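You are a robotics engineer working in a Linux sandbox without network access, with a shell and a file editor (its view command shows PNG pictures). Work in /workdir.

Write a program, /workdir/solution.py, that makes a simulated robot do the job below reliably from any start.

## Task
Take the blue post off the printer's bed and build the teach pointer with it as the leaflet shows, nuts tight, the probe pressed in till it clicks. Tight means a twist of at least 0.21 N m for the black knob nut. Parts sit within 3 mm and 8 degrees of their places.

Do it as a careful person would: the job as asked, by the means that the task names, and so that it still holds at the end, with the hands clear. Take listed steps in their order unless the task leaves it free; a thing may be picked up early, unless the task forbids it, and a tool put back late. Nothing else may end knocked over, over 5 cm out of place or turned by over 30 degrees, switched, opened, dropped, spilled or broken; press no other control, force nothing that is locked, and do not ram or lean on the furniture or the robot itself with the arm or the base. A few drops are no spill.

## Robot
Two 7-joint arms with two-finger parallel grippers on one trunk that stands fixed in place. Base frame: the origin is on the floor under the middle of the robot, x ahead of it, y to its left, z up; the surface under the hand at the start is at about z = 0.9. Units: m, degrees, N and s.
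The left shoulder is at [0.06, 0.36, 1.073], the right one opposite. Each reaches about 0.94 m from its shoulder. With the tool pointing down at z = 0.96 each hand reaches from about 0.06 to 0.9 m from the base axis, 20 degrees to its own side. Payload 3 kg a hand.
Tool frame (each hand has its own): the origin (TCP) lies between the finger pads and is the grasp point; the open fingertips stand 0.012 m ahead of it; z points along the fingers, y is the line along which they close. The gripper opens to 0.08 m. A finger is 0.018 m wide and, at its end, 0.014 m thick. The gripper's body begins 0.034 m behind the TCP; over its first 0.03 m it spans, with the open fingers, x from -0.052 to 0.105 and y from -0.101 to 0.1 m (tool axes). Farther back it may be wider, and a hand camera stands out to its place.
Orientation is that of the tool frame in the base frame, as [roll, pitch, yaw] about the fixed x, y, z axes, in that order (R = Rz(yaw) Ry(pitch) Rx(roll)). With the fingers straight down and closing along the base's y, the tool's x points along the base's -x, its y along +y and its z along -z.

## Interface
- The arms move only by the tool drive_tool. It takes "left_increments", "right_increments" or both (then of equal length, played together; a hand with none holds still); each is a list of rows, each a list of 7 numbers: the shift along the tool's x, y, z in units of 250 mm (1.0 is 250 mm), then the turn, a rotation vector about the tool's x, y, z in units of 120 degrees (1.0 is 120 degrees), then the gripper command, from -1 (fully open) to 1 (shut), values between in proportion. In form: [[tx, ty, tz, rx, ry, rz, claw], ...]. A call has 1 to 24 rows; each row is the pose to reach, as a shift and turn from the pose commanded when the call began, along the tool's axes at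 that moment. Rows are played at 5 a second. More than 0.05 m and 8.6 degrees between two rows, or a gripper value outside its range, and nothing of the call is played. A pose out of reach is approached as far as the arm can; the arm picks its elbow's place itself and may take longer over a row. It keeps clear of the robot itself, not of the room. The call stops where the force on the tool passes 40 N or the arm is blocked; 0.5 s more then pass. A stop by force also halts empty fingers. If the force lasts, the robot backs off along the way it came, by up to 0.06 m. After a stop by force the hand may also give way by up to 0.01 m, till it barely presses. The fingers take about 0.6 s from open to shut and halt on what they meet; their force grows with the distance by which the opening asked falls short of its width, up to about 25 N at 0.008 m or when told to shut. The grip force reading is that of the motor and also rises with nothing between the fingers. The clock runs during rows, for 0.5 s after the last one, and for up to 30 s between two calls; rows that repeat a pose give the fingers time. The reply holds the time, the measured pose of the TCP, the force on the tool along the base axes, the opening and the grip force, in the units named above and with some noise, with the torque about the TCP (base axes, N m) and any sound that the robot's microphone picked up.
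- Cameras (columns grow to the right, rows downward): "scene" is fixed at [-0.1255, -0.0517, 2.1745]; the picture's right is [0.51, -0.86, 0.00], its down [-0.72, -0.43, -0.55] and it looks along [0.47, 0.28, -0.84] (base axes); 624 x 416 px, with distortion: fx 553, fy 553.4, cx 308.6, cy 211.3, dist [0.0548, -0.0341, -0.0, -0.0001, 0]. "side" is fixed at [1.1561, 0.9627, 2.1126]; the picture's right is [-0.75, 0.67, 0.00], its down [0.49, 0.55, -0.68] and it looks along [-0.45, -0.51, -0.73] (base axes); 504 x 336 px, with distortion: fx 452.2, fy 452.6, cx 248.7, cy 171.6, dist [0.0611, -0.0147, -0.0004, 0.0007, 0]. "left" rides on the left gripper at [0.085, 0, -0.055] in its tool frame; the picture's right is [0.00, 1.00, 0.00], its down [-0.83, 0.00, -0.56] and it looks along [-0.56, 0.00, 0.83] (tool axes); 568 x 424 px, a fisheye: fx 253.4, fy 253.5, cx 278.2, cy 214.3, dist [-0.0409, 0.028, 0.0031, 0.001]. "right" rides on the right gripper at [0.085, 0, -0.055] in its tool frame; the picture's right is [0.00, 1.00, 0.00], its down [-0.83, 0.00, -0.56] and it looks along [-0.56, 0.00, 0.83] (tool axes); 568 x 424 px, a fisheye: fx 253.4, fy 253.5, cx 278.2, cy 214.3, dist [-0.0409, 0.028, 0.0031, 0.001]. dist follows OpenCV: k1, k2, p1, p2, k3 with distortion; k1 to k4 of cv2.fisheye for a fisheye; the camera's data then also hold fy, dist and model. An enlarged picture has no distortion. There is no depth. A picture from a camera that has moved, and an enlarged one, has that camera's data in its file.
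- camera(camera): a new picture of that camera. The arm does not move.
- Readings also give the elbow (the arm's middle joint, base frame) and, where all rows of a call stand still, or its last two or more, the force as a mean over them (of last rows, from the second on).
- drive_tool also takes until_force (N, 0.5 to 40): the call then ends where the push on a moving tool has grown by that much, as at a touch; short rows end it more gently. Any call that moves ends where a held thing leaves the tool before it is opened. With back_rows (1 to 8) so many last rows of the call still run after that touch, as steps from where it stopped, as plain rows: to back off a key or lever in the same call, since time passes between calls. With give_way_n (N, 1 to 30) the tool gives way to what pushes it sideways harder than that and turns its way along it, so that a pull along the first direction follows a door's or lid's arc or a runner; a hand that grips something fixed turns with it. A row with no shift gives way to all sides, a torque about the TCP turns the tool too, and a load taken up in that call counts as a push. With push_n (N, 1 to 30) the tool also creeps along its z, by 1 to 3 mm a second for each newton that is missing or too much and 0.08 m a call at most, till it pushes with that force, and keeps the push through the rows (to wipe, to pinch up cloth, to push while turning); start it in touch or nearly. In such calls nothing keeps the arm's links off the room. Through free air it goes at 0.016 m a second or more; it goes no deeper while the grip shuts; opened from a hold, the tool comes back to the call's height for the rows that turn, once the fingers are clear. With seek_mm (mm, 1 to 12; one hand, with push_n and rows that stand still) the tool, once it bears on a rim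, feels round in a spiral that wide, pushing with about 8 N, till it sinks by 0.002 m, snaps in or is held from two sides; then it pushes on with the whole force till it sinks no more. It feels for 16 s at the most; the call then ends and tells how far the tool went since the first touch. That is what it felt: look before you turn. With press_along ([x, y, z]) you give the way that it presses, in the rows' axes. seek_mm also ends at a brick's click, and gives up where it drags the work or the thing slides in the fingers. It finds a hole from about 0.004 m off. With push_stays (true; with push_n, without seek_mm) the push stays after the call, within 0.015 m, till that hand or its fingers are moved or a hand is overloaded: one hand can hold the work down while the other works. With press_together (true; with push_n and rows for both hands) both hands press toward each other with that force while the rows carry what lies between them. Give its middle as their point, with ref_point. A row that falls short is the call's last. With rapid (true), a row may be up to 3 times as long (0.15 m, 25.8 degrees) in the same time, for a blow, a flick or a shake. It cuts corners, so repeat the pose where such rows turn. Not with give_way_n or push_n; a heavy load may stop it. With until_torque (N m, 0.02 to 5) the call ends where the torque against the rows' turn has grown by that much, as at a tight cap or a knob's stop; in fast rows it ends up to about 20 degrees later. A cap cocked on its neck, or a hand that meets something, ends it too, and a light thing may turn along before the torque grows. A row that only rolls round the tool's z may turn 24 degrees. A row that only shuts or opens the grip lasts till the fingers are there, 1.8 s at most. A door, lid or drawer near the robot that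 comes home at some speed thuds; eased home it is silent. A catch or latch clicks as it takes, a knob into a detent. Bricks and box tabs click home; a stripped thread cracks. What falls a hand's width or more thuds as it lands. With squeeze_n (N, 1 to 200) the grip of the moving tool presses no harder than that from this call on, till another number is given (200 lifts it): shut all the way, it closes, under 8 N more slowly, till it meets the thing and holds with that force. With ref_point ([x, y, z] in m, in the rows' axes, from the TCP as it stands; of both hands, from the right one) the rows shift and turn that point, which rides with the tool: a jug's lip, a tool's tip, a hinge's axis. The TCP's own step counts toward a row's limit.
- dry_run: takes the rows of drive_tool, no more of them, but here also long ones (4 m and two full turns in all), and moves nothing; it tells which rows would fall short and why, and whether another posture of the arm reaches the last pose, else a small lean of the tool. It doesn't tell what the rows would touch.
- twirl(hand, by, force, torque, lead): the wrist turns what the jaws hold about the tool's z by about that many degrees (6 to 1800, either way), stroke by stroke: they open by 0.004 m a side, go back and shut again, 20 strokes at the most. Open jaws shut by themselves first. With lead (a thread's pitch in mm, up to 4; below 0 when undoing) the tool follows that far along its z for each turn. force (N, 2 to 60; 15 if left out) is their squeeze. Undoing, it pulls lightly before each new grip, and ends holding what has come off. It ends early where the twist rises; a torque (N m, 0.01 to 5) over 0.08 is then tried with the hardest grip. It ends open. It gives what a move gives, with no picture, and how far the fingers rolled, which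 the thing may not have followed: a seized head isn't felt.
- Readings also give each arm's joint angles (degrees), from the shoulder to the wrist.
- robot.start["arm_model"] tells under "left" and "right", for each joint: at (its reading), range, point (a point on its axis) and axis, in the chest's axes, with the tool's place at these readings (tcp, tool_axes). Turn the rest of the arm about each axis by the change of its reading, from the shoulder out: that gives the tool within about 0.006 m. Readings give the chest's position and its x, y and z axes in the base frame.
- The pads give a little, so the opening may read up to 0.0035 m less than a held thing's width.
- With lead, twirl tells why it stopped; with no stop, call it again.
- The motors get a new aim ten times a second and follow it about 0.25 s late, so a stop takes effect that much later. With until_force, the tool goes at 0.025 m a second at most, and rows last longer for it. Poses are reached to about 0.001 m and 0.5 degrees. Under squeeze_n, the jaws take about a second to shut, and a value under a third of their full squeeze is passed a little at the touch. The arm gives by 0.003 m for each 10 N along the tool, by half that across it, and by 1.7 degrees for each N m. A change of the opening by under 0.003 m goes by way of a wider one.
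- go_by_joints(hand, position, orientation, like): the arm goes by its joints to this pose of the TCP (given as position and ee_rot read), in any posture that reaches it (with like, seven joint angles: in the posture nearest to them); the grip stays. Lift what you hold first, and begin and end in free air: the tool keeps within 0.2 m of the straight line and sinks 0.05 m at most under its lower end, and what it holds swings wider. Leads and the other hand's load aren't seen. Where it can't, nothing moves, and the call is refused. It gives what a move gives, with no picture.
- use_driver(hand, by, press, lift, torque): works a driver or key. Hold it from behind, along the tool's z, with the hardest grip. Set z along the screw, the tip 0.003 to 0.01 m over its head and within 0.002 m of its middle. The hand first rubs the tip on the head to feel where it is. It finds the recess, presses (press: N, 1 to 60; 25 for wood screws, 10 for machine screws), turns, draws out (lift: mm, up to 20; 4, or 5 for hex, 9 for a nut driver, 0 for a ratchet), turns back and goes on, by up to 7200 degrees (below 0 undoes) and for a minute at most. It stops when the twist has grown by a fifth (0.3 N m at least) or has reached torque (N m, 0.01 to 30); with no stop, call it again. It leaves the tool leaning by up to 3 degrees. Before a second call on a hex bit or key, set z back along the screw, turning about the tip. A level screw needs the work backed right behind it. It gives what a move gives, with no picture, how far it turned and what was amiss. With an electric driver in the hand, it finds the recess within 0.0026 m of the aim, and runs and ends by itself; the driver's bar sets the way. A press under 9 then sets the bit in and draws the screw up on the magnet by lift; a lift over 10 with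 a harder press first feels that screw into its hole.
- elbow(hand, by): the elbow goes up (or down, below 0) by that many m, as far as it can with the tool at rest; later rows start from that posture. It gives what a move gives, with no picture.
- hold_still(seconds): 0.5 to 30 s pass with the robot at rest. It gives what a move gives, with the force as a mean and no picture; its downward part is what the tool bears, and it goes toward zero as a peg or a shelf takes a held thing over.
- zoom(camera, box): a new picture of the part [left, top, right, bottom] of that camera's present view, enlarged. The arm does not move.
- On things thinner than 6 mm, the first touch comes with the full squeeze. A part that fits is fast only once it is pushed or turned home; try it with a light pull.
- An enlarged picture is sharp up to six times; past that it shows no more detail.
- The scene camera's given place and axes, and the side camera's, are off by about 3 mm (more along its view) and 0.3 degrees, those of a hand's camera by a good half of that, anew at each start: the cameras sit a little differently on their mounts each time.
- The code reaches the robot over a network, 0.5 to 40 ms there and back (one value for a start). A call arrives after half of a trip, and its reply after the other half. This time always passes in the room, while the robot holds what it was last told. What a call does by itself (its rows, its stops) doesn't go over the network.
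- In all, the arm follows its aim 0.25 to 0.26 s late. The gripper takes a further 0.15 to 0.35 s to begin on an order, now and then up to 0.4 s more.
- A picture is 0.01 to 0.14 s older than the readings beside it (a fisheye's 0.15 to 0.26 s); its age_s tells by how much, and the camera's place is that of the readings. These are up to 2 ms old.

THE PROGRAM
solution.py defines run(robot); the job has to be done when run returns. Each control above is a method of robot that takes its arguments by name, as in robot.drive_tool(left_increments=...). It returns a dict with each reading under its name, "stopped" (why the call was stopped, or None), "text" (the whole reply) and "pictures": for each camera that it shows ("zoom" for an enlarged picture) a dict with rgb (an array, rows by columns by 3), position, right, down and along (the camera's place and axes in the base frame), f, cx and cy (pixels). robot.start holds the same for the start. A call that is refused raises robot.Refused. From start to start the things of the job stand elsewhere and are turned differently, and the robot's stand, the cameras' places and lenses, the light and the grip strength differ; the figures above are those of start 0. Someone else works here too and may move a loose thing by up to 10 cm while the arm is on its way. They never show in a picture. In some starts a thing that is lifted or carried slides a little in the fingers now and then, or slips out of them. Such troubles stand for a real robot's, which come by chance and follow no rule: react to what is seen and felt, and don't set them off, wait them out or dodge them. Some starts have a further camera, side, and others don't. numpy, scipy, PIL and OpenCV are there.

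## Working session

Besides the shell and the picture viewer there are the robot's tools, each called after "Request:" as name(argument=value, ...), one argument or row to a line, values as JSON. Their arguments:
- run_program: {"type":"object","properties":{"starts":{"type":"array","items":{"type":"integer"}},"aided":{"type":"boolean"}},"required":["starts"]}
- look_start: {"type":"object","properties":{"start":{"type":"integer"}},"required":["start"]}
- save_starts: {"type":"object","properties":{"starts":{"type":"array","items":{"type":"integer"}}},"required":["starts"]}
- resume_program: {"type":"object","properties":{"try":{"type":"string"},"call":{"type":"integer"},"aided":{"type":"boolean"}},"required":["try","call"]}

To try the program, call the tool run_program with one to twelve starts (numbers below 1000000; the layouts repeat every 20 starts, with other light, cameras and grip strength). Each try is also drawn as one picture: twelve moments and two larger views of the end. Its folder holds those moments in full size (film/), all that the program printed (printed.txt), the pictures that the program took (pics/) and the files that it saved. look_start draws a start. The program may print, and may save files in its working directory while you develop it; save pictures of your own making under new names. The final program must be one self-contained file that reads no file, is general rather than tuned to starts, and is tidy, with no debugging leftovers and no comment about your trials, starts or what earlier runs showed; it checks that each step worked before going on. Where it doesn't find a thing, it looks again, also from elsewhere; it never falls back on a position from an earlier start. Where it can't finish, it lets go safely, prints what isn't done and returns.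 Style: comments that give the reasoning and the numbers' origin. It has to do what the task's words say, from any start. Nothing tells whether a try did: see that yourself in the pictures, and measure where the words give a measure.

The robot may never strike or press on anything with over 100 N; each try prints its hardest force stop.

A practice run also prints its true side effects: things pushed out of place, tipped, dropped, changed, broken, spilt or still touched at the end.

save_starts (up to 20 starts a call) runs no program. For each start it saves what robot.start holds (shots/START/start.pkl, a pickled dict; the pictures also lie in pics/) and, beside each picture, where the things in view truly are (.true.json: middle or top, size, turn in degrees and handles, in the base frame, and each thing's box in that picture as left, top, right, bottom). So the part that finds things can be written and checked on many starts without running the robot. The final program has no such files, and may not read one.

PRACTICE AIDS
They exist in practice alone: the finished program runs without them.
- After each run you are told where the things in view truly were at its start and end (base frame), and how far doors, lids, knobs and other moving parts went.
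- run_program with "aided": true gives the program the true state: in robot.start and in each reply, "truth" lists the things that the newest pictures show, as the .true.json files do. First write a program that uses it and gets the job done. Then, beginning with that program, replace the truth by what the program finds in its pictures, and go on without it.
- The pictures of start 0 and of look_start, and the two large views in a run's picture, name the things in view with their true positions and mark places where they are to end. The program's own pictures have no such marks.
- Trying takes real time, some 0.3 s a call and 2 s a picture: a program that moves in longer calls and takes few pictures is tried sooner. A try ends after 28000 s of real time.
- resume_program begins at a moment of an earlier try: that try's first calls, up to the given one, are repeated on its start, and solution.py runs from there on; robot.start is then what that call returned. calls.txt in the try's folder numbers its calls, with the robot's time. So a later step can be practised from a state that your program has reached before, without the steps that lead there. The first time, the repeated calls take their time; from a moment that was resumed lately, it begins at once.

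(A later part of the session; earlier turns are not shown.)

```bash
cd /workdir; python3 -c "
import json,glob,pickle
for s in range(20):
    d=pickle.load(open(f'shots/{s}/start.pkl','rb'))
    print('---',s,list(d['pictures']),d['left_position'],d['right_position'],d['left_ee_rot'],d['chest position'],d['pictures']['scene']['position'],d['pictures']['scene']['rgb'].shape,d['pictures']['left']['rgb'].shape,d['pictures']['left']['model'],d['pictures']['left']['f'])
    t=json.load(open(f'shots/{s}/pics/000_scene.true.json'))['things']
    for x in t:
        if 'size' in x or x['name'] in('print key','head cable chain'): print('  ',x['name'],x['centre'],x.get('size'),x.get('yaw'),x.get('tilt'),x.get('foot_top_z'))
"
python3 -c "
from PIL import Image
for k in range(0,20,4):
    W=Image.new('RGB',(1400,960))
    for i in range(4):
        im=Image.open(f'/workdir/shots/{k+i}/pics/000_scene.png')
        W.paste(im,((i%2)*700,(i//2)*480))
    W.save(f'/tmp/m{k}.png')
"
```

```text
--- 0 ['scene', 'right', 'left', 'side'] [0.5432, 0.3285, 1.2916] [0.54, -0.0749, 1.2452] [-180.0, 0.0, 180.0] [0.0001, -0.0001, 1.0731] [-0.1255 -0.0517  2.1745] (416, 624, 3) (424, 568, 3) fisheye 253.4
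   blue printed part [0.719, 0.168, 1.058] [0.063, 0.063, 0.138] 127.0 0 [0.989, 1.127]
   pin adapter [0.3, 0.32, 0.915] [0.058, 0.058, 0.022] -70.0 0 [0.904, 0.926]
   clamp yoke [0.385, 0.29, 0.919] [0.139, 0.057, 0.01] -90.0 0 [0.914, 0.924]
   grip collar [0.401, -0.015, 0.93] [0.054, 0.053, 0.052] -117.0 0 [0.904, 0.956]
   nose cap [0.314, 0.24, 0.923] [0.041, 0.04, 0.039] 18.0 0 [0.904, 0.943]
   tip guard [0.263, 0.039, 0.927] [0.02, 0.02, 0.046] 73.0 0 [0.904, 0.95]
   black knob nut [0.423, -0.146, 0.909] [0.028, 0.027, 0.019] -101.0 0 [0.9, 0.919]
   black knob nut [0.221, 0.256, 0.911] [0.028, 0.027, 0.019] 71.0 49 [0.89, 0.932]
   steel probe [0.38, -0.075, 0.93] [0.013, 0.013, 0.052] -90.0 0 [0.904, 0.956]
   print key [0.604, -0.107, 1.061] None None None None
   head cable chain [0.71, 0.209, 1.22] None None None None
--- 1 ['scene', 'right', 'left', 'side'] [0.5514, 0.1699, 1.2059] [0.6944, -0.3599, 1.2058] [-180.0, 0.0, -180.0] [0.0001, 0.0002, 1.0732] [-0.0817 -0.0074  1.5196] (416, 624, 3) (424, 568, 3) fisheye 253.4
   blue printed part [0.717, 0.008, 1.058] [0.063, 0.063, 0.138] 12.0 0 [0.989, 1.127]
   pin adapter [0.3, 0.17, 0.915] [0.058, 0.058, 0.022] -70.0 0 [0.904, 0.926]
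   clamp yoke [0.385, 0.14, 0.919] [0.139, 0.057, 0.01] -90.0 0 [0.914, 0.924]
   grip collar [0.404, -0.144, 0.93] [0.054, 0.053, 0.052] -43.0 0 [0.904, 0.956]
   nose cap [0.295, 0.09, 0.923] [0.041, 0.04, 0.039] -90.0 0 [0.904, 0.943]
   tip guard [0.277, -0.161, 0.927] [0.02, 0.02, 0.046] -60.0 0 [0.904, 0.95]
   black knob nut [0.254, -0.252, 0.913] [0.028, 0.027, 0.019] -140.0 0 [0.904, 0.923]
   black knob nut [0.418, -0.345, 0.909] [0.028, 0.027, 0.019] -6.0 0 [0.9, 0.919]
   steel probe [0.38, -0.225, 0.93] [0.013, 0.013, 0.052] -90.0 0 [0.904, 0.956]
   head cable chain [0.707, 0.058, 1.22] None None None None
   print key [0.6, -0.257, 1.061] None None None None
   filament printer [0.752, -0.049, 1.181] [0.548, 0.298, 0.562] -90.0 0 [0.9, 1.462]
--- 2 ['scene', 'right', 'left', 'side'] [0.4724, 0.1116, 1.2946] [0.5607, -0.2902, 1.2532] [180.0, 0.1, -179.9] [0.0001, 0.0001, 1.073] [1.0266 0.8243 2.1739] (416, 624, 3) (424, 568, 3) fisheye 253.4
   blue printed part [0.785, -0.051, 1.058] [0.063, 0.063, 0.138] 54.0 0 [0.989, 1.127]
   pin adapter [0.35, 0.12, 0.915] [0.058, 0.058, 0.022] -70.0 0 [0.904, 0.926]
   clamp yoke [0.435, 0.09, 0.919] [0.139, 0.057, 0.01] -90.0 0 [0.914, 0.924]
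   grip collar [0.364, -0.219, 0.93] [0.054, 0.053, 0.052] -118.0 0 [0.904, 0.956]
   nose cap [0.345, 0.04, 0.923] [0.041, 0.04, 0.039] -90.0 0 [0.904, 0.943]
   tip guard [0.507, -0.265, 0.923] [0.02, 0.02, 0.046] 125.0 0 [0.9, 0.946]
   black knob nut [0.514, -0.184, 0.909] [0.028, 0.027, 0.019] 178.0 0 [0.9, 0.919]
   black knob nut [0.504, -0.135, 0.909] [0.028, 0.027, 0.019] -138.0 0 [0.9, 0.919]
   steel probe [0.43, -0.275, 0.93] [0.013, 0.013, 0.052] -90.0 0 [0.904, 0.956]
   print key [0.668, -0.324, 1.061] None None None None
--- 3 ['scene', 'right', 'left', 'side'] [0.5812, 0.3524, 1.2729] [0.4688, -0.1255, 1.2841] [180.0, 0.0, 180.0] [0.0001, -0.0, 1.0731] [-0.2058  0.0925  2.2113] (416, 624, 3) (424, 568, 3) fisheye 253.4
   blue printed part [0.698, 0.121, 1.058] [0.063, 0.063, 0.138] 91.0 0 [0.989, 1.127]
   pin adapter [0.3, 0.293, 0.915] [0.058, 0.058, 0.022] 53.0 0 [0.904, 0.926]
   clamp yoke [0.385, 0.24, 0.919] [0.139, 0.057, 0.01] -90.0 0 [0.914, 0.924]
   grip collar [0.379, -0.213, 0.926] [0.054, 0.053, 0.052] 51.0 0 [0.9, 0.952]
   nose cap [0.307, 0.199, 0.923] [0.041, 0.04, 0.039] 21.0 0 [0.904, 0.943]
   tip guard [0.408, -0.092, 0.927] [0.02, 0.02, 0.046] -63.0 0 [0.904, 0.95]
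   black knob nut [0.222, -0.045, 0.911] [0.028, 0.027, 0.019] -102.0 51 [0.894, 0.928]
   black knob nut [0.272, 0.082, 0.913] [0.028, 0.027, 0.019] 164.0 0 [0.904, 0.923]
   steel probe [0.38, -0.125, 0.93] [0.013, 0.013, 0.052] -90.0 0 [0.904, 0.956]
   head cable chain [0.71, 0.159, 1.22] None None None None
   print key [0.604, -0.157, 1.061] None None None None
--- 4 ['scene', 'right', 'left', 'side'] [0.5611, 0.3192, 1.238] [0.5502, -0.1829, 1.2963] [-180.0, 0.0, 180.0] [0.0001, 0.0002, 1.0728] [-0.0529  0.2824  1.6725] (416, 624, 3) (424, 568, 3) fisheye 253.4
   blue printed part [0.848, 0.067, 1.058] [0.063, 0.063, 0.138] 113.0 0 [0.989, 1.127]
   pin adapter [0.5, 0.22, 0.915] [0.058, 0.058, 0.022] -70.0 0 [0.904, 0.926]
   clamp yoke [0.585, 0.19, 0.919] [0.139, 0.057, 0.01] -90.0 0 [0.914, 0.924]
   grip collar [0.614, -0.286, 0.926] [0.054, 0.053, 0.052] 23.0 0 [0.9, 0.952]
   nose cap [0.665, 0.231, 0.919] [0.041, 0.04, 0.039] -56.0 0 [0.9, 0.939]
   tip guard [0.661, -0.086, 0.923] [0.02, 0.02, 0.046] -178.0 0 [0.9, 0.946]
   black knob nut [0.535, -0.142, 0.913] [0.028, 0.027, 0.019] 68.0 0 [0.904, 0.923]
   black knob nut [0.649, 0.03, 0.911] [0.028, 0.027, 0.019] 139.0 12 [0.897, 0.924]
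   steel probe [0.58, -0.175, 0.93] [0.013, 0.013, 0.052] -90.0 0 [0.904, 0.956]
   print key [0.795, -0.212, 1.061] None None None None
   pointer leaflet [0.539, 0.561, 1.033] [0.42, 0.193, 0.265] -93.0 0 [0.9, 1.165]
   printed gear [0.7, 0.4, 0.908] [0.048, 0.048, 0.016] -90.0 0 [0.9, 0.916]
   printed test cube [0.735, 0.31, 0.91] [0.02, 0.02, 0.02] 21.0 0 [0.9, 0.92]
--- 5 ['scene', 'right', 'left', 'side'] [0.5838, 0.1877, 1.2506] [0.5827, -0.3306, 1.291] [-180.0, 0.0, -180.0] [-0.0002, 0.0002, 1.073] [0.2218 0.8712 1.5925] (416, 624, 3) (424, 568, 3) fisheye 253.4
   blue printed part [0.822, -0.008, 1.058] [0.063, 0.063, 0.138] -37.0 0 [0.989, 1.127]
   pin adapter [0.424, 0.183, 0.915] [0.058, 0.058, 0.022] 61.0 0 [0.904, 0.926]
   clamp yoke [0.535, 0.14, 0.919] [0.139, 0.057, 0.01] -90.0 0 [0.914, 0.924]
   grip collar [0.53, -0.155, 0.93] [0.054, 0.053, 0.052] -90.0 0 [0.904, 0.956]
   nose cap [0.425, 0.103, 0.923] [0.041, 0.04, 0.039] -70.0 0 [0.904, 0.943]
   tip guard [0.405, -0.029, 0.927] [0.02, 0.02, 0.046] 73.0 0 [0.904, 0.95]
   black knob nut [0.554, -0.335, 0.909] [0.028, 0.027, 0.019] 143.0 0 [0.9, 0.919]
   black knob nut [0.612, -0.166, 0.909] [0.028, 0.027, 0.019] -90.0 0 [0.9, 0.919]
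   steel probe [0.53, -0.225, 0.93] [0.013, 0.013, 0.052] -90.0 0 [0.904, 0.956]
   print key [0.736, -0.257, 1.061] None None None None
   head cable chain [0.846, 0.057, 1.22] None None None None
--- 6 ['scene', 'right', 'left', 'side'] [0.5213, 0.3387, 1.2576] [0.5468, -0.1556, 1.2065] [-180.0, 0.0, -180.0] [0.0, -0.0002, 1.073] [0.9206 0.9639 1.8202] (416, 624, 3) (424, 568, 3) fisheye 253.4
   blue printed part [0.833, 0.064, 1.058] [0.063, 0.063, 0.138] 143.0 0 [0.989, 1.127]
   pin adapter [0.387, 0.241, 0.915] [0.058, 0.058, 0.022] -36.0 0 [0.904, 0.926]
   clamp yoke [0.485, 0.19, 0.919] [0.139, 0.057, 0.01] -90.0 0 [0.914, 0.924]
   grip collar [0.42, -0.087, 0.93] [0.054, 0.053, 0.052] 172.0 0 [0.904, 0.956]
   nose cap [0.57, 0.069, 0.919] [0.041, 0.04, 0.039] -145.0 0 [0.9, 0.939]
   tip guard [0.522, -0.24, 0.923] [0.02, 0.02, 0.046] -54.0 0 [0.9, 0.946]
   black knob nut [0.371, 0.082, 0.913] [0.028, 0.027, 0.019] 110.0 0 [0.904, 0.923]
   black knob nut [0.416, -0.287, 0.909] [0.028, 0.027, 0.019] 68.0 0 [0.9, 0.919]
   steel probe [0.48, -0.175, 0.93] [0.013, 0.013, 0.052] -90.0 0 [0.904, 0.956]
   print key [0.704, -0.207, 1.061] None None None None
--- 7 ['scene', 'right', 'left', 'side'] [0.3925, 0.285, 1.2797] [0.6944, -0.36, 1.1664] [-180.0, 0.0, 180.0] [0.0001, 0.0001, 1.073] [1.0069 1.3541 1.8033] (416, 624, 3) (424, 568, 3) fisheye 253.4
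   blue printed part [0.696, 0.087, 1.058] [0.063, 0.063, 0.138] -90.0 0 [0.989, 1.127]
   pin adapter [0.3, 0.27, 0.915] [0.058, 0.058, 0.022] -70.0 0 [0.904, 0.926]
   clamp yoke [0.385, 0.24, 0.919] [0.139, 0.057, 0.01] -90.0 0 [0.914, 0.924]
   grip collar [0.366, -0.042, 0.93] [0.054, 0.053, 0.052] -95.0 0 [0.904, 0.956]
   nose cap [0.465, 0.164, 0.919] [0.041, 0.04, 0.039] -128.0 0 [0.9, 0.939]
   tip guard [0.461, -0.002, 0.923] [0.02, 0.02, 0.046] -38.0 0 [0.9, 0.946]
   black knob nut [0.261, 0.079, 0.913] [0.028, 0.027, 0.019] 162.0 0 [0.904, 0.923]
   black knob nut [0.426, 0.065, 0.913] [0.028, 0.027, 0.019] 79.0 0 [0.904, 0.923]
   steel probe [0.38, -0.125, 0.93] [0.013, 0.013, 0.052] -90.0 0 [0.904, 0.956]
   print key [0.604, -0.157, 1.061] None None None None
   bench scale [0.735, -0.35, 0.909] [0.17, 0.22, 0.018] -90.0 0 [0.9, 0.918]
--- 8 ['scene', 'right', 'left', 'side'] [0.5996, 0.2691, 1.2826] [0.4523, -0.1753, 1.2998] [180.0, 0.0, -180.0] [-0.0, -0.0001, 1.073] [0.2076 0.8974 2.1176] (416, 624, 3) (424, 568, 3) fisheye 253.4
   blue printed part [0.866, 0.01, 1.058] [0.063, 0.063, 0.138] -162.0 0 [0.989, 1.127]
   pin adapter [0.5, 0.22, 0.915] [0.058, 0.058, 0.022] -70.0 0 [0.904, 0.926]
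   clamp yoke [0.585, 0.19, 0.919] [0.139, 0.057, 0.01] -90.0 0 [0.914, 0.924]
   grip collar [0.544, -0.121, 0.93] [0.054, 0.053, 0.052] 100.0 0 [0.904, 0.956]
   nose cap [0.495, 0.14, 0.923] [0.041, 0.04, 0.039] -90.0 0 [0.904, 0.943]
   tip guard [0.47, -0.019, 0.927] [0.02, 0.02, 0.046] -60.0 0 [0.904, 0.95]
   black knob nut [0.665, -0.208, 0.909] [0.028, 0.027, 0.019] -180.0 0 [0.9, 0.919]
   black knob nut [0.608, -0.263, 0.909] [0.028, 0.027, 0.019] -13.0 0 [0.9, 0.919]
   steel probe [0.58, -0.175, 0.93] [0.013, 0.013, 0.052] -90.0 0 [0.904, 0.956]
   head cable chain [0.91, 0.109, 1.22] None None None None
   printed test cube [0.735, 0.31, 0.91] [0.02, 0.02, 0.02] 21.0 0 [0.9, 0.92]
   printed gear [0.7, 0.4, 0.908] [0.048, 0.048, 0.016] -90.0 0 [0.9, 0.916]
   pointer leaflet [0.55, 0.547, 1.033] [0.42, 0.193, 0.265] -90.0 0 [0.9, 1.165]
   hex key [0.7, 0.14, 0.902] [0.095, 0.036, 0.005] -78.0 0 [0.9, 0.905]
   print key [0.804, -0.207, 1.061] None None None None
--- 9 ['scene', 'right', 'left', 'side'] [0.5065, 0.1692, 1.2543] [0.6942, -0.3599, 1.1665] [180.0, 0.0, -180.0] [0.0001, 0.0, 1.073] [0.8378 0.9577 1.7159] (416, 624, 3) (424, 568, 3) fisheye 253.4
   blue printed part [0.696, -0.013, 1.058] [0.063, 0.063, 0.138] -90.0 0 [0.989, 1.127]
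   pin adapter [0.319, -0.152, 0.915] [0.058, 0.058, 0.022] -17.0 0 [0.904, 0.926]
   clamp yoke [0.385, 0.14, 0.919] [0.139, 0.057, 0.01] -90.0 0 [0.914, 0.924]
   grip collar [0.409, -0.154, 0.93] [0.054, 0.053, 0.052] -117.0 0 [0.904, 0.956]
   nose cap [0.464, 0.202, 0.919] [0.041, 0.04, 0.039] 71.0 0 [0.9, 0.939]
   tip guard [0.424, -0.291, 0.923] [0.02, 0.02, 0.046] -147.0 0 [0.9, 0.946]
   black knob nut [0.302, -0.293, 0.91] [0.028, 0.027, 0.019] 116.0 9 [0.898, 0.923]
   black knob nut [0.407, -0.35, 0.909] [0.028, 0.027, 0.019] 163.0 0 [0.9, 0.919]
   steel probe [0.38, -0.225, 0.93] [0.013, 0.013, 0.052] -90.0 0 [0.904, 0.956]
   print key [0.604, -0.257, 1.061] None None None None
   filament printer [0.755, -0.048, 1.181] [0.548, 0.298, 0.562] -90.0 0 [0.9, 1.462]
--- 10 ['scene', 'right', 'left', 'side'] [0.5389, 0.1909, 1.3072] [0.4779, -0.2098, 1.2814] [-180.0, 0.0, 180.0] [-0.0, 0.0002, 1.073] [0.0947 0.8955 1.6233] (416, 624, 3) (424, 568, 3) fisheye 253.4
   blue printed part [0.72, 0.048, 1.058] [0.063, 0.063, 0.138] 43.0 0 [0.989, 1.127]
   pin adapter [0.35, 0.22, 0.915] [0.058, 0.058, 0.022] -70.0 0 [0.904, 0.926]
   clamp yoke [0.435, 0.19, 0.919] [0.139, 0.057, 0.01] -90.0 0 [0.914, 0.924]
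   grip collar [0.403, -0.29, 0.926] [0.054, 0.053, 0.052] 16.0 0 [0.9, 0.952]
   nose cap [0.345, 0.14, 0.923] [0.041, 0.04, 0.039] -90.0 0 [0.904, 0.943]
   tip guard [0.264, -0.128, 0.923] [0.02, 0.02, 0.046] 178.0 0 [0.9, 0.946]
   black knob nut [0.508, -0.129, 0.909] [0.028, 0.027, 0.019] -170.0 0 [0.9, 0.919]
   black knob nut [0.392, -0.142, 0.913] [0.028, 0.027, 0.019] 45.0 0 [0.904, 0.923]
   steel probe [0.43, -0.175, 0.93] [0.013, 0.013, 0.052] -90.0 0 [0.904, 0.956]
   head cable chain [0.775, 0.083, 1.22] None None None None
   print key [0.672, -0.233, 1.061] None None None None
--- 11 ['scene', 'right', 'left', 'side'] [0.54, 0.1466, 1.2155] [0.4834, -0.2449, 1.2864] [-180.0, 0.0, 179.9] [-0.0001, -0.0, 1.0729] [0.9638 0.9487 1.6954] (416, 624, 3) (424, 568, 3) fisheye 253.4
   blue printed part [0.701, 0.031, 1.058] [0.063, 0.063, 0.138] 85.0 0 [0.989, 1.127]
   pin adapter [0.328, 0.173, 0.915] [0.058, 0.058, 0.022] 103.0 0 [0.904, 0.926]
   clamp yoke [0.435, 0.14, 0.919] [0.139, 0.057, 0.01] -90.0 0 [0.914, 0.924]
   grip collar [0.421, -0.171, 0.93] [0.054, 0.053, 0.052] -80.0 0 [0.904, 0.956]
   nose cap [0.344, 0.268, 0.919] [0.041, 0.04, 0.039] -170.0 0 [0.9, 0.939]
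   tip guard [0.505, -0.096, 0.923] [0.02, 0.02, 0.046] -152.0 0 [0.9, 0.946]
   black knob nut [0.458, -0.342, 0.909] [0.028, 0.027, 0.019] 114.0 0 [0.9, 0.919]
   black knob nut [0.377, -0.363, 0.909] [0.028, 0.027, 0.019] -164.0 0 [0.9, 0.919]
   steel probe [0.43, -0.225, 0.93] [0.013, 0.013, 0.052] -90.0 0 [0.904, 0.956]
   head cable chain [0.76, 0.059, 1.22] None None None None
   print key [0.654, -0.257, 1.061] None None None None
   hex key [0.55, 0.09, 0.902] [0.095, 0.036, 0.005] -78.0 0 [0.9, 0.905]
--- 12 ['scene', 'right', 'left', 'side'] [0.5375, 0.3202, 1.2755] [0.5697, -0.2038, 1.2633] [180.0, 0.0, 180.0] [0.0001, -0.0001, 1.0731] [0.9433 1.0383 1.6184] (416, 624, 3) (424, 568, 3) fisheye 253.4
   blue printed part [0.688, 0.087, 1.058] [0.063, 0.063, 0.138] -76.0 0 [0.989, 1.127]
   pin adapter [0.28, 0.229, 0.915] [0.058, 0.058, 0.022] 92.0 0 [0.904, 0.926]
   clamp yoke [0.385, 0.19, 0.919] [0.139, 0.057, 0.01] -90.0 0 [0.914, 0.924]
   grip collar [0.299, -0.316, 0.926] [0.054, 0.053, 0.052] -152.0 0 [0.9, 0.952]
   nose cap [0.295, 0.14, 0.923] [0.041, 0.04, 0.039] -90.0 0 [0.904, 0.943]
   tip guard [0.422, -0.213, 0.927] [0.02, 0.02, 0.046] -116.0 0 [0.904, 0.95]
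   black knob nut [0.426, 0.064, 0.913] [0.028, 0.027, 0.019] -11.0 0 [0.904, 0.923]
   black knob nut [0.222, -0.087, 0.911] [0.028, 0.027, 0.019] 111.0 49 [0.89, 0.932]
   steel probe [0.38, -0.175, 0.93] [0.013, 0.013, 0.052] -90.0 0 [0.904, 0.956]
   print key [0.604, -0.207, 1.061] None None None None
   head cable chain [0.71, 0.109, 1.22] None None None None
--- 13 ['scene', 'right', 'left', 'side'] [0.6215, 0.1528, 1.2318] [0.4575, -0.2471, 1.2492] [-180.0, 0.0, -180.0] [0.0, -0.0001, 1.0729] [-0.3318 -0.1291  1.9482] (416, 624, 3) (424, 568, 3) fisheye 253.4
   blue printed part [0.808, -0.053, 1.058] [0.063, 0.063, 0.138] 39.0 0 [0.989, 1.127]
   pin adapter [0.431, 0.206, 0.915] [0.058, 0.058, 0.022] 92.0 0 [0.904, 0.926]
   clamp yoke [0.535, 0.14, 0.919] [0.139, 0.057, 0.01] -90.0 0 [0.914, 0.924]
   grip collar [0.475, -0.316, 0.926] [0.054, 0.053, 0.052] 3.0 0 [0.9, 0.952]
   nose cap [0.62, 0.008, 0.919] [0.041, 0.04, 0.039] -138.0 0 [0.9, 0.939]
   tip guard [0.576, -0.184, 0.927] [0.02, 0.02, 0.046] -97.0 0 [0.904, 0.95]
   black knob nut [0.567, -0.138, 0.913] [0.028, 0.027, 0.019] 68.0 0 [0.904, 0.923]
   black knob nut [0.406, -0.186, 0.913] [0.028, 0.027, 0.019] 178.0 0 [0.904, 0.923]
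   steel probe [0.53, -0.225, 0.93] [0.013, 0.013, 0.052] -90.0 0 [0.904, 0.956]
   head cable chain [0.854, 0.056, 1.22] None None None None
   hex key [0.65, 0.09, 0.902] [0.095, 0.036, 0.005] -78.0 0 [0.9, 0.905]
   print key [0.744, -0.258, 1.061] None None None None
   printed test cube [0.685, 0.26, 0.91] [0.02, 0.02, 0.02] 21.0 0 [0.9, 0.92]
--- 14 ['scene', 'right', 'left', 'side'] [0.5144, 0.1524, 1.2787] [0.5363, -0.2963, 1.2026] [180.0, 0.0, 180.0] [0.0001, -0.0, 1.0729] [0.9075 0.8895 1.7819] (416, 624, 3) (424, 568, 3) fisheye 253.4
   blue printed part [0.799, 0.013, 1.058] [0.063, 0.063, 0.138] 11.0 0 [0.989, 1.127]
   pin adapter [0.387, 0.242, 0.915] [0.058, 0.058, 0.022] 102.0 0 [0.904, 0.926]
   clamp yoke [0.485, 0.19, 0.919] [0.139, 0.057, 0.01] -90.0 0 [0.914, 0.924]
   grip collar [0.48, -0.105, 0.93] [0.054, 0.053, 0.052] -90.0 0 [0.904, 0.956]
   nose cap [0.369, 0.089, 0.923] [0.041, 0.04, 0.039] 89.0 0 [0.904, 0.943]
   tip guard [0.372, -0.013, 0.927] [0.02, 0.02, 0.046] 159.0 0 [0.904, 0.95]
   black knob nut [0.428, -0.198, 0.913] [0.028, 0.027, 0.019] -49.0 0 [0.904, 0.923]
   black knob nut [0.33, -0.172, 0.911] [0.028, 0.027, 0.019] 69.0 11 [0.898, 0.923]
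   steel probe [0.48, -0.175, 0.93] [0.013, 0.013, 0.052] -90.0 0 [0.904, 0.956]
   print key [0.704, -0.207, 1.061] None None None None
--- 15 ['scene', 'right', 'left', 'side'] [0.4997, 0.3523, 1.2681] [0.4796, -0.0732, 1.2935] [180.0, 0.0, 180.0] [0.0001, 0.0, 1.0729] [0.0474 0.0487 1.9298] (416, 624, 3) (424, 568, 3) fisheye 253.4
   blue printed part [0.662, 0.105, 1.058] [0.063, 0.063, 0.138] -132.0 0 [0.989, 1.127]
   pin adapter [0.293, 0.328, 0.915] [0.058, 0.058, 0.022] 116.0 0 [0.904, 0.926]
   clamp yoke [0.385, 0.29, 0.919] [0.139, 0.057, 0.01] -90.0 0 [0.914, 0.924]
   grip collar [0.372, -0.021, 0.93] [0.054, 0.053, 0.052] -104.0 0 [0.904, 0.956]
   nose cap [0.295, 0.24, 0.923] [0.041, 0.04, 0.039] -90.0 0 [0.904, 0.943]
   tip guard [0.261, -0.089, 0.927] [0.02, 0.02, 0.046] 171.0 0 [0.904, 0.95]
   black knob nut [0.353, -0.152, 0.909] [0.028, 0.027, 0.019] 145.0 0 [0.9, 0.919]
   black knob nut [0.256, 0.054, 0.913] [0.028, 0.027, 0.019] 108.0 0 [0.904, 0.923]
   steel probe [0.38, -0.075, 0.93] [0.013, 0.013, 0.052] -90.0 0 [0.904, 0.956]
   head cable chain [0.71, 0.209, 1.22] None None None None
   print key [0.604, -0.107, 1.061] None None None None
   loaded blue spool [0.755, 0.028, 1.43] [0.16, 0.16, 0.055] 0.0 90 [1.349, 1.511]
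--- 16 ['scene', 'right', 'left', 'side'] [0.5558, 0.3827, 1.237] [0.5731, -0.36, 1.2367] [180.0, 0.0, 180.0] [-0.0, -0.0, 1.073] [-0.0823  0.0063  1.5182] (416, 624, 3) (424, 568, 3) fisheye 253.4
   blue printed part [0.696, 0.087, 1.058] [0.063, 0.063, 0.138] -90.0 0 [0.989, 1.127]
   pin adapter [0.29, 0.304, 0.915] [0.058, 0.058, 0.022] 28.0 0 [0.904, 0.926]
   clamp yoke [0.385, 0.24, 0.919] [0.139, 0.057, 0.01] -90.0 0 [0.914, 0.924]
   grip collar [0.296, -0.247, 0.926] [0.054, 0.053, 0.052] -9.0 0 [0.9, 0.952]
   nose cap [0.281, 0.22, 0.923] [0.041, 0.04, 0.039] 21.0 0 [0.904, 0.943]
   tip guard [0.457, -0.027, 0.923] [0.02, 0.02, 0.046] -31.0 0 [0.9, 0.946]
   black knob nut [0.445, -0.188, 0.911] [0.028, 0.027, 0.019] -161.0 12 [0.899, 0.923]
   black knob nut [0.252, -0.144, 0.913] [0.028, 0.027, 0.019] -18.0 0 [0.904, 0.923]
   steel probe [0.38, -0.125, 0.93] [0.013, 0.013, 0.052] -90.0 0 [0.904, 0.956]
   print key [0.604, -0.157, 1.061] None None None None
   head cable chain [0.71, 0.159, 1.22] None None None None
--- 17 ['scene', 'right', 'left', 'side'] [0.4769, 0.0896, 1.2132] [0.5731, -0.3601, 1.213] [180.0, 0.0, -180.0] [-0.0, 0.0001, 1.073] [0.7897 0.9581 1.6292] (416, 624, 3) (424, 568, 3) fisheye 253.4
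   blue printed part [0.659, -0.031, 1.058] [0.063, 0.063, 0.138] -173.0 0 [0.989, 1.127]
   pin adapter [0.277, 0.205, 0.915] [0.058, 0.058, 0.022] 68.0 0 [0.904, 0.926]
   clamp yoke [0.385, 0.14, 0.919] [0.139, 0.057, 0.01] -90.0 0 [0.914, 0.924]
   grip collar [0.33, -0.148, 0.93] [0.054, 0.053, 0.052] -52.0 0 [0.904, 0.956]
   nose cap [0.265, 0.062, 0.923] [0.041, 0.04, 0.039] -146.0 0 [0.904, 0.943]
   tip guard [0.457, -0.237, 0.923] [0.02, 0.02, 0.046] -156.0 0 [0.9, 0.946]
   black knob nut [0.347, -0.264, 0.913] [0.028, 0.027, 0.019] 79.0 0 [0.904, 0.923]
   black knob nut [0.399, -0.294, 0.909] [0.028, 0.027, 0.019] -13.0 0 [0.9, 0.919]
   steel probe [0.38, -0.225, 0.93] [0.013, 0.013, 0.052] -90.0 0 [0.904, 0.956]
   print key [0.604, -0.257, 1.061] None None None None
   head cable chain [0.71, 0.059, 1.22] None None None None
--- 18 ['scene', 'right', 'left', 'side'] [0.5028, 0.2309, 1.2796] [0.5425, -0.1985, 1.2066] [180.0, 0.0, -180.0] [-0.0001, -0.0001, 1.073] [1.0244 0.9302 1.7565] (416, 624, 3) (424, 568, 3) fisheye 253.4
   blue printed part [0.868, 0.002, 1.058] [0.063, 0.063, 0.138] 38.0 0 [0.989, 1.127]
   pin adapter [0.5, 0.22, 0.915] [0.058, 0.058, 0.022] -70.0 0 [0.904, 0.926]
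   clamp yoke [0.585, 0.19, 0.919] [0.139, 0.057, 0.01] -90.0 0 [0.914, 0.924]
   grip collar [0.546, -0.096, 0.93] [0.054, 0.053, 0.052] -95.0 0 [0.904, 0.956]
   nose cap [0.467, 0.04, 0.923] [0.041, 0.04, 0.039] -84.0 0 [0.904, 0.943]
   tip guard [0.62, -0.297, 0.923] [0.02, 0.02, 0.046] 55.0 0 [0.9, 0.946]
   black knob nut [0.656, -0.224, 0.909] [0.028, 0.027, 0.019] 117.0 0 [0.9, 0.919]
   black knob nut [0.456, -0.173, 0.913] [0.028, 0.027, 0.019] 150.0 0 [0.904, 0.923]
   steel probe [0.58, -0.175, 0.93] [0.013, 0.013, 0.052] -90.0 0 [0.904, 0.956]
   print key [0.822, -0.231, 1.061] None None None None
   pliers [0.723, -0.09, 0.908] [0.173, 0.04, 0.016] 82.0 1 [0.898, 0.917]
--- 19 ['scene', 'right', 'left', 'side'] [0.6326, 0.2558, 1.2214] [0.5865, -0.1898, 1.3066] [-180.0, 0.0, -180.0] [0.0, -0.0, 1.0731] [0.0751 0.8981 1.6084] (416, 624, 3) (424, 568, 3) fisheye 253.4
   blue printed part [0.862, -0.007, 1.058] [0.063, 0.063, 0.138] 130.0 0 [0.989, 1.127]
   pin adapter [0.5, 0.22, 0.915] [0.058, 0.058, 0.022] -70.0 0 [0.904, 0.926]
   clamp yoke [0.585, 0.19, 0.919] [0.139, 0.057, 0.01] -90.0 0 [0.914, 0.924]
   grip collar [0.58, -0.105, 0.93] [0.054, 0.053, 0.052] -90.0 0 [0.904, 0.956]
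   nose cap [0.495, 0.14, 0.923] [0.041, 0.04, 0.039] -90.0 0 [0.904, 0.943]
   tip guard [0.467, 0.034, 0.927] [0.02, 0.02, 0.046] 10.0 0 [0.904, 0.95]
   black knob nut [0.423, 0.101, 0.911] [0.028, 0.027, 0.019] -116.0 49 [0.89, 0.932]
   black knob nut [0.577, -0.245, 0.909] [0.028, 0.027, 0.019] 150.0 0 [0.9, 0.919]
   steel probe [0.58, -0.175, 0.93] [0.013, 0.013, 0.052] -90.0 0 [0.904, 0.956]
   head cable chain [0.91, 0.109, 1.22] None None None None
   print key [0.804, -0.207, 1.061] None None None None
   printed test cube [0.735, 0.31, 0.91] [0.02, 0.02, 0.02] 21.0 0 [0.9, 0.92]
   hex key [0.7, 0.14, 0.902] [0.095, 0.036, 0.005] -78.0 0 [0.9, 0.905]
   printed gear [0.7, 0.4, 0.908] [0.048, 0.048, 0.016] -90.0 0 [0.9, 0.916]
```

View /tmp/m0.png

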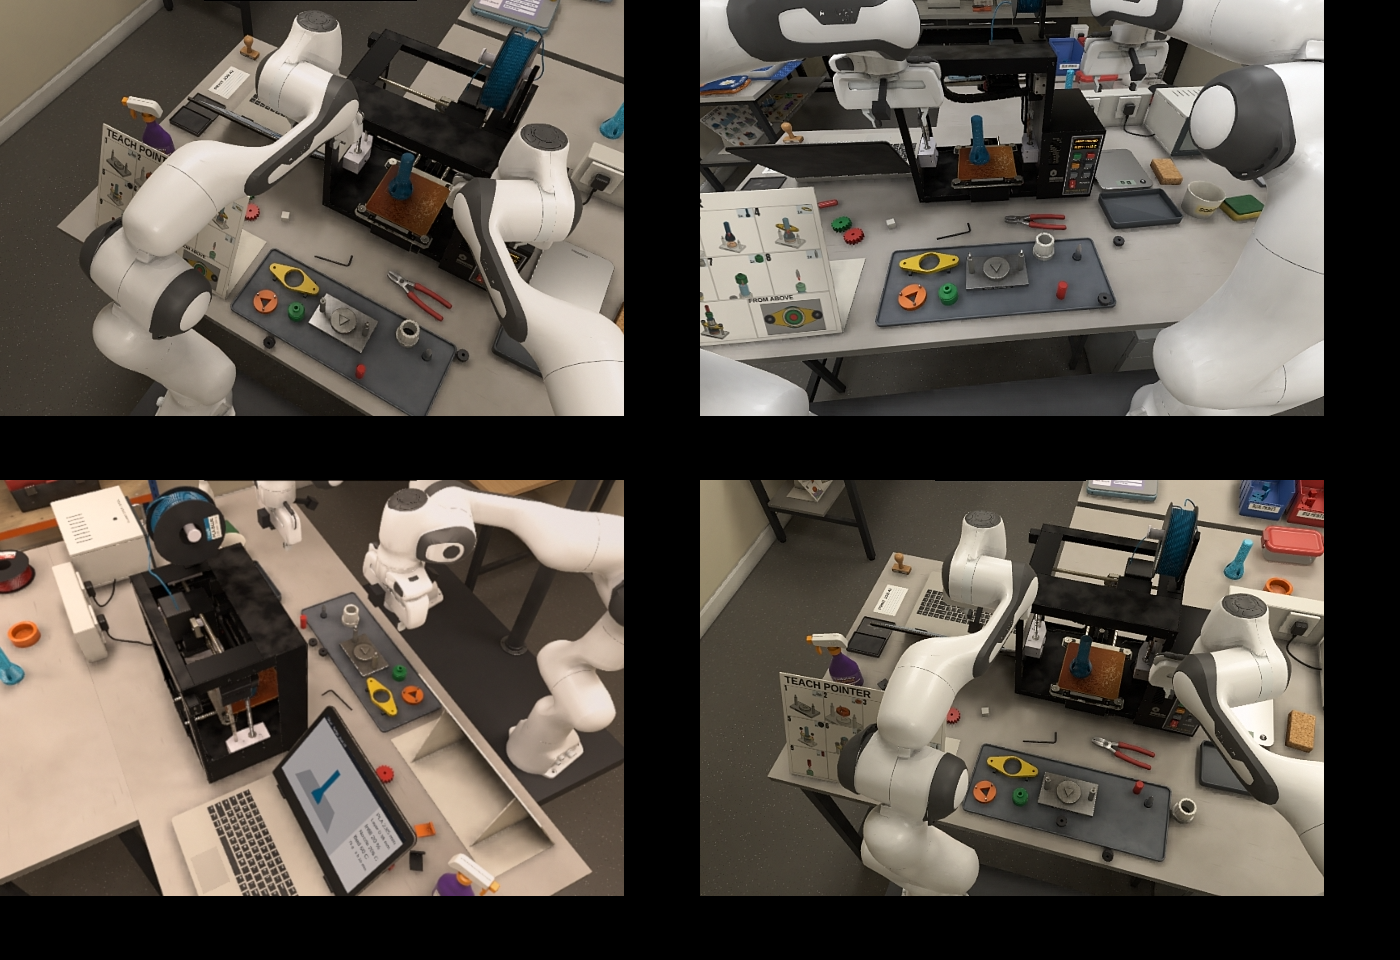

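View /tmp/m4.png

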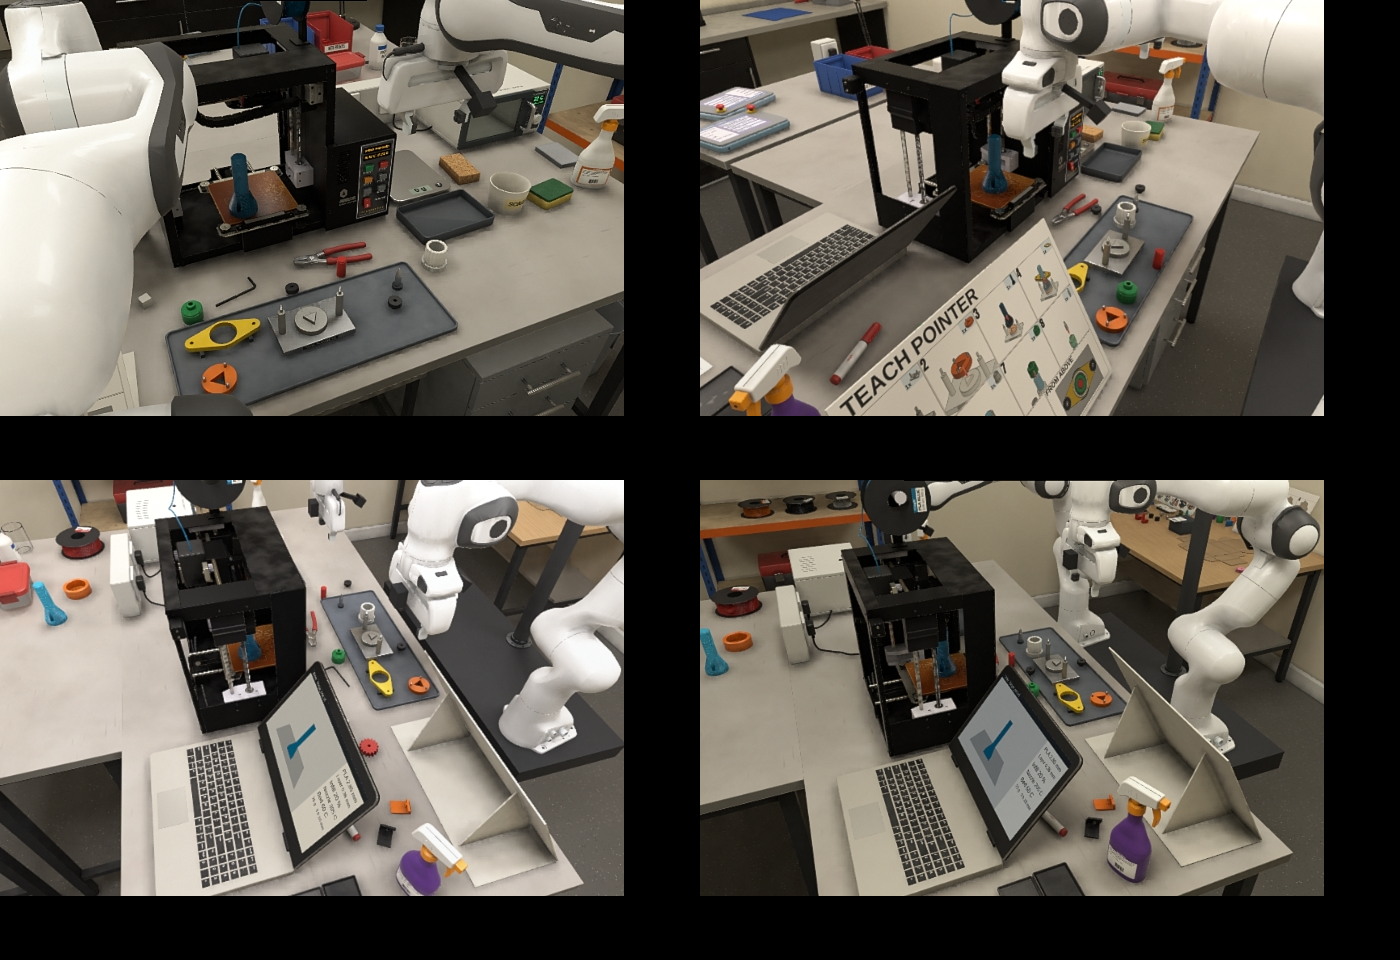

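```bash
mkdir -p /workdir/dev; cd /workdir; cat > dev/lib0.py <<'EOF'
import numpy as np, cv2, pickle
from scipy.spatial.transform import Rotation as Rot
from PIL import Image
DOWN=np.array([[-1.,0,0],[0,1,0],[0,0,-1]])
def Rz(a): return Rot.from_euler('z',a,degrees=True).as_matrix()
def Ry(a): return Rot.from_euler('y',a,degrees=True).as_matrix()
def Rx(a): return Rot.from_euler('x',a,degrees=True).as_matrix()
class B:
    def __init__(s,robot):
        s.r=robot; s.last=robot.start; s.g={'left':-1,'right':-1}
    def pose(s,h):
        return np.array(s.last[h+'_position']),Rot.from_euler('xyz',s.last[h+'_ee_rot'],degrees=True).as_matrix()
    def move(s,h,p,R=None,g=None,step=0.04,ast=8,hold=0,**kw):
        p0,R0=s.pose(h)
        if R is None:R=R0
        if g is not None: s.g[h]=g
        d=R0.T@(np.array(p)-p0); w=Rot.from_matrix(R0.T@R).as_rotvec(degrees=True)
        n=int(max(1,np.ceil(np.linalg.norm(d)/step),np.ceil(np.linalg.norm(w)/ast)))
        if n+hold>24:
            f=20/n
            s.move(h,p0+R0@d*f,R0@Rot.from_rotvec(w*f,degrees=True).as_matrix(),None,step,ast,**kw)
            return s.move(h,p,R,None,step,ast,hold,**kw)
        rows=[list(d*min(1,(i+1)/n)/.25)+list(w*min(1,(i+1)/n)/120)+[s.g[h]] for i in range(n+hold)]
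        s.last=s.r.drive_tool(**{h+'_increments':rows},**kw)
        print(h,np.round(p,4),'->',s.last[h+'_position'],s.last[h+'_ee_rot'],s.last[h+'_wrist_force'],s.last[h+'_gripper_width'],s.last['stopped'],s.last[h+'_joint angles'])
        return s.last
    def snap(s,cam,name,box=None):
        r=s.r.camera(camera=cam) if box is None else s.r.zoom(camera=cam,box=[int(x) for x in box])
        p=list(r['pictures'].values())[0]
        Image.fromarray(p['rgb']).save(name+'.png'); pickle.dump(p,open(name+'.pkl','wb'))
        return p
def proj(p,P):
    P=np.atleast_2d(np.array(P,float))-p['position']
    c=np.stack([P@p['right'],P@p['down'],P@p['along']],-1)
    m=p.get('model'); fy=p.get('fy',p['f'])
    if m=='fisheye':
        r=np.hypot(c[:,0],c[:,1])+1e-12; t=np.arctan2(r,c[:,2]); k=p['dist']
        td=t*(1+k[0]*t**2+k[1]*t**4+k[2]*t**6+k[3]*t**8)
        x=c[:,0]/r*td;y=c[:,1]/r*td
    else:
        x=c[:,0]/c[:,2];y=c[:,1]/c[:,2]
        if m=='radial':
            k=p['dist'];r2=x*x+y*y;s=1+k[0]*r2+k[1]*r2**2+k[4]*r2**3
            x,y=x*s+2*k[2]*x*y+k[3]*(r2+2*x*x),y*s+k[2]*(r2+2*y*y)+2*k[3]*x*y
    return np.stack([p['cx']+p['f']*x,p['cy']+fy*y],-1)
EOF
cat dev/lib0.py > solution.py; cat >> solution.py <<'EOF'
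def run(robot):
    b=B(robot)
    b.move('left',[0.36,0.45,1.35],DOWN)
    r=b.move('left',[0.30,0.56,1.22],Ry(-20)@DOWN)
    print(r['text']); print(r.keys(), r['pictures'].keys())
    p=b.snap('left','leaf')
    c=proj(p,[0.5,0.56,1.033])[0]
    print(c)
    z=b.snap('left','leafz',[c[0]-170,c[1]-120,c[0]+170,c[1]+120])
    print({k:v for k,v in z.items() if k!='rgb'},z['rgb'].shape)
    for i,(dx,dy) in enumerate([(-75,-50),(75,-50),(-75,50),(75,50)]):
        b.snap('left',f'leaf{i}',[c[0]+dx-85,c[1]+dy-64,c[0]+dx+85,c[1]+dy+64])
    b.move('left',[0.36,0.45,1.35],DOWN)
    b.move('left',[0.48,0.15,1.25],DOWN)
    b.move('left',[0.48,0.15,1.10],Ry(20)@DOWN)
    p=b.snap('left','mat')
    for n,P in dict(fix=[0.55,0.03,0.93],yoke=[0.585,0.19,0.92],ad=[0.5,0.22,0.92],cap=[0.665,0.231,0.92]).items():
        c=proj(p,P)[0]; w=70 if n in('fix','yoke') else 45
        b.snap('left',n,[c[0]-w,c[1]-w*.75,c[0]+w,c[1]+w*.75])
EOF
```

```text
(no output)
```

Request:
run_program(
  starts=[4],
  aided=true,
)

```text
start 4: the program ran to its end; ended at 12 s after 16 calls; force stops 0; side effects: none; picture: runs/002_start4/film.png
truly, at the start (base frame, m): blue printed part middle [0.848, 0.067, 1.058], turned 113.0 degrees; pin adapter middle [0.5, 0.22, 0.915], turned -70.0 degrees; clamp yoke middle [0.585, 0.19, 0.919], turned -90.0 degrees; grip collar middle [0.614, -0.286, 0.926], turned 23.0 degrees; nose cap middle [0.665, 0.231, 0.919], turned -56.0 degrees; tip guard middle [0.661, -0.086, 0.923], turned -178.0 degrees; black knob nut middle [0.535, -0.142, 0.913], turned 68.0 degrees; black knob nut middle [0.649, 0.03, 0.911], turned 139.0 degrees; steel probe middle [0.58, -0.175, 0.93], turned -90.0 degrees; print key middle [0.795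, -0.212, 1.061], slid to -0.0 (shut 0.0, open 0.003); stop key middle [0.796, -0.249, 1.061], slid to -0.0 (shut 0.0, open 0.003); pointer leaflet middle [0.539, 0.561, 1.033], turned -93.0 degrees; heat key middle [0.795, -0.212, 1.03], slid to -0.0 (shut 0.0, open 0.003); printed gear middle [0.7, 0.4, 0.908], turned -90.0 degrees; feed key middle [0.796, -0.249, 1.03], slid to -0.0 (shut 0.0, open 0.003); printed test cube middle [0.735, 0.31, 0.91], turned 21.0 degrees
truly, at the end (base frame, m): blue printed part middle [0.848, 0.067, 1.058], turned 113.0 degrees; pin adapter middle [0.5, 0.22, 0.915], turned -70.0 degrees; clamp yoke middle [0.585, 0.19, 0.919], turned -90.0 degrees; grip collar middle [0.614, -0.286, 0.926], turned 23.0 degrees; nose cap middle [0.665, 0.231, 0.919], turned -56.0 degrees; tip guard middle [0.661, -0.086, 0.923], turned -178.0 degrees; black knob nut middle [0.535, -0.142, 0.913], turned 68.0 degrees; black knob nut middle [0.649, 0.03, 0.911], turned 139.0 degrees; steel probe middle [0.58, -0.175, 0.93], turned -90.0 degrees; flange stand middle [0.55, 0.03, 0.946], turned -90.0 degrees; pointer kit tray middle [0.54, 0.03, 0.907], turned -90.0 degrees; hex key middle [0.7, 0.14, 0.902], turned -78.0 degrees; print key middle [0.795, -0.212, 1.061], slid to -0.0 (shut 0.0, open 0.003); stop key middle [0.796, -0.249, 1.061], slid to -0.0 (shut 0.0, open 0.003); printed test cube middle [0.735, 0.31, 0.91], turned 21.0 degrees; heat key middle [0.795, -0.212, 1.03], slid to -0.0 (shut 0.0, open 0.003)
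truly, parts that move: print key slides from 0 (shut) to 3 (open) mm: -0 at the start, -0 to -0 on the way, -0 at the end; stop key slides from 0 (shut) to 3 (open) mm: -0 at the start, -0 to -0 on the way, -0 at the end; heat key slides from 0 (shut) to 3 (open) mm: -0 at the start, -0 to -0 on the way, -0 at the end; feed key slides from 0 (shut) to 3 (open) mm: -0 at the start, -0 to -0 on the way, -0 at the end; bed key slides from 0 (shut) to 3 (open) mm: -0 at the start, -0 to -0 on the way, -0 at the end; home key slides from 0 (shut) to 3 (open) mm: -0 at the start, -0 to -0 on the way, -0 at the end; printer power switch turns from -14 (shut) to 14 (open) degrees: 14 at the start, 14 to 14 on the way, 14 at the end
left [0.36 0.45 1.35] -> [0.3596, 0.4509, 1.3471] [-179.9, 0.2, 179.9] [0.4, 0.0, -0.5] 0.0799 None [-4.8, -37.6, -6.9, 112.0, -4.2, 105.1, -11.4]
left [0.3  0.56 1.22] -> [0.3015, 0.5565, 1.2206] [-180.0, 19.7, 180.0] [-0.1, -1.8, -0.1] 0.0799 None [-10.7, -61.2, -22.7, 146.2, -11.9, 74.8, -24.1]
clock: 3.5
left_position: [0.3015, 0.5565, 1.2206]
left_ee_rot: [-180.0, 19.7, 180.0]
left_wrist_force: [-0.1, -1.8, -0.1]
left_torque: [0.05, 0.02, -0.01]
left_gripper_width: 0.0799
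left_grasp_force: 0.0
left_joint angles: [-10.7, -61.2, -22.7, 146.2, -11.9, 74.8, -24.1]
left_elbow: [-0.1832, 0.3455, 1.2923]
right_position: [0.5504, -0.1832, 1.2961]
right_ee_rot: [180.0, 0.0, -180.0]
right_wrist_force: [0.5, -0.1, 0.0]
right_torque: [0.01, 0.0, -0.01]
right_gripper_width: 0.08
right_grasp_force: 0.0
right_joint angles: [14.3, -4.8, 5.2, 90.9, 0.4, 93.9, 19.6]
right_elbow: [0.1144, -0.3402, 1.3962]
left joints allow a turn about the tool's z of: [230.0, -230.0]
chest position: [0.0002, -0.0001, 1.0728]
chest axes: [[1.0, 0.0001, -0.0001], [-0.0001, 1.0, 0.0002], [0.0001, -0.0002, 1.0]]
dict_keys(['stopped', 'text', 'clock', 'left_position', 'left_ee_rot', 'left_wrist_force', 'left_torque', 'left_gripper_width', 'left_grasp_force', 'left_joint angles', 'left_elbow', 'right_position', 'right_ee_rot', 'right_wrist_force', 'right_torque', 'right_gripper_width', 'right_grasp_force', 'right_joint angles', 'right_elbow', "left joints allow a turn about the tool's z of", 'chest position', 'chest axes', 'truth', 'pictures']) dict_keys([])
[281.25711018 217.67922121]
{'position': array([0.2032, 0.5568, 1.2431]), 'right': array([ 6.0e-04,  1.0e+00, -1.4e-03]), 'down': array([0.5889, 0.0009, 0.8083]), 'along': array([ 0.8083, -0.0013, -0.5889]), 'f': 314.8, 'cx': 277.1, 'cy': 278.3, 'age_s': 0.244} (568, 568, 3)
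left [0.36 0.45 1.35] -> [0.3556, 0.4551, 1.3511] [179.9, 0.1, -179.9] [0.3, 0.5, 0.8] 0.0799 None [-5.6, -37.6, -6.8, 111.4, -4.4, 105.8, -12.1]
left [0.48 0.15 1.25] -> [0.4835, 0.1476, 1.2506] [179.7, 0.0, -179.9] [-0.9, -0.5, -0.1] 0.0799 None [1.9, -16.2, 20.9, 108.6, 5.5, 86.8, 22.0]
left [0.48 0.15 1.1 ] -> [0.4799, 0.1512, 1.1037] [-179.6, -19.8, 180.0] [-1.0, 0.1, 0.0] 0.0799 None [2.2, -4.0, 20.3, 115.8, 9.1, 86.3, 20.2]
```

```bash
cd /workdir; ls -R runs | head -70; cat runs/002_start4/calls.txt
```

```text
runs:
002_start4

runs/002_start4:
ad.pkl
ad.png
calls.txt
cap.pkl
cap.png
film
film.png
fix.pkl
fix.png
leaf.pkl
leaf.png
leaf0.pkl
leaf0.png
leaf1.pkl
leaf1.png
leaf2.pkl
leaf2.png
leaf3.pkl
leaf3.png
leafz.pkl
leafz.png
mat.pkl
mat.png
pics
printed.txt
solution.py
yoke.pkl
yoke.png

runs/002_start4/film:
00_0s.png
01_0s.png
02_7s.png
03_7s.png
04_7s.png
05_7s.png
06_12s.png
07_12s.png
08_12s.png
09_12s.png
10_12s.png
11_12s.png

runs/002_start4/pics:
000_left.json
000_left.png
000_right.json
000_right.png
000_scene.json
000_scene.png
000_side.json
000_side.png
003_left.json
003_left.png
004_zoom.json
004_zoom.png
005_zoom.json
005_zoom.png
006_zoom.json
006_zoom.png
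007_zoom.json
007_zoom.png
008_zoom.json
008_zoom.png
013_left.json
013_left.png
1 2.0 s drive_tool
2 3.5 s drive_tool
3 3.5 s camera
4 3.6 s zoom
5 3.8 s zoom
6 4.0 s zoom
7 4.2 s zoom
8 4.4 s zoom
9 6.8 s drive_tool
10 9.2 s drive_tool
11 11.3 s drive_tool
12 11.3 s camera
13 11.5 s zoom
14 11.7 s zoom
15 11.9 s zoom
16 12.1 s zoom
```

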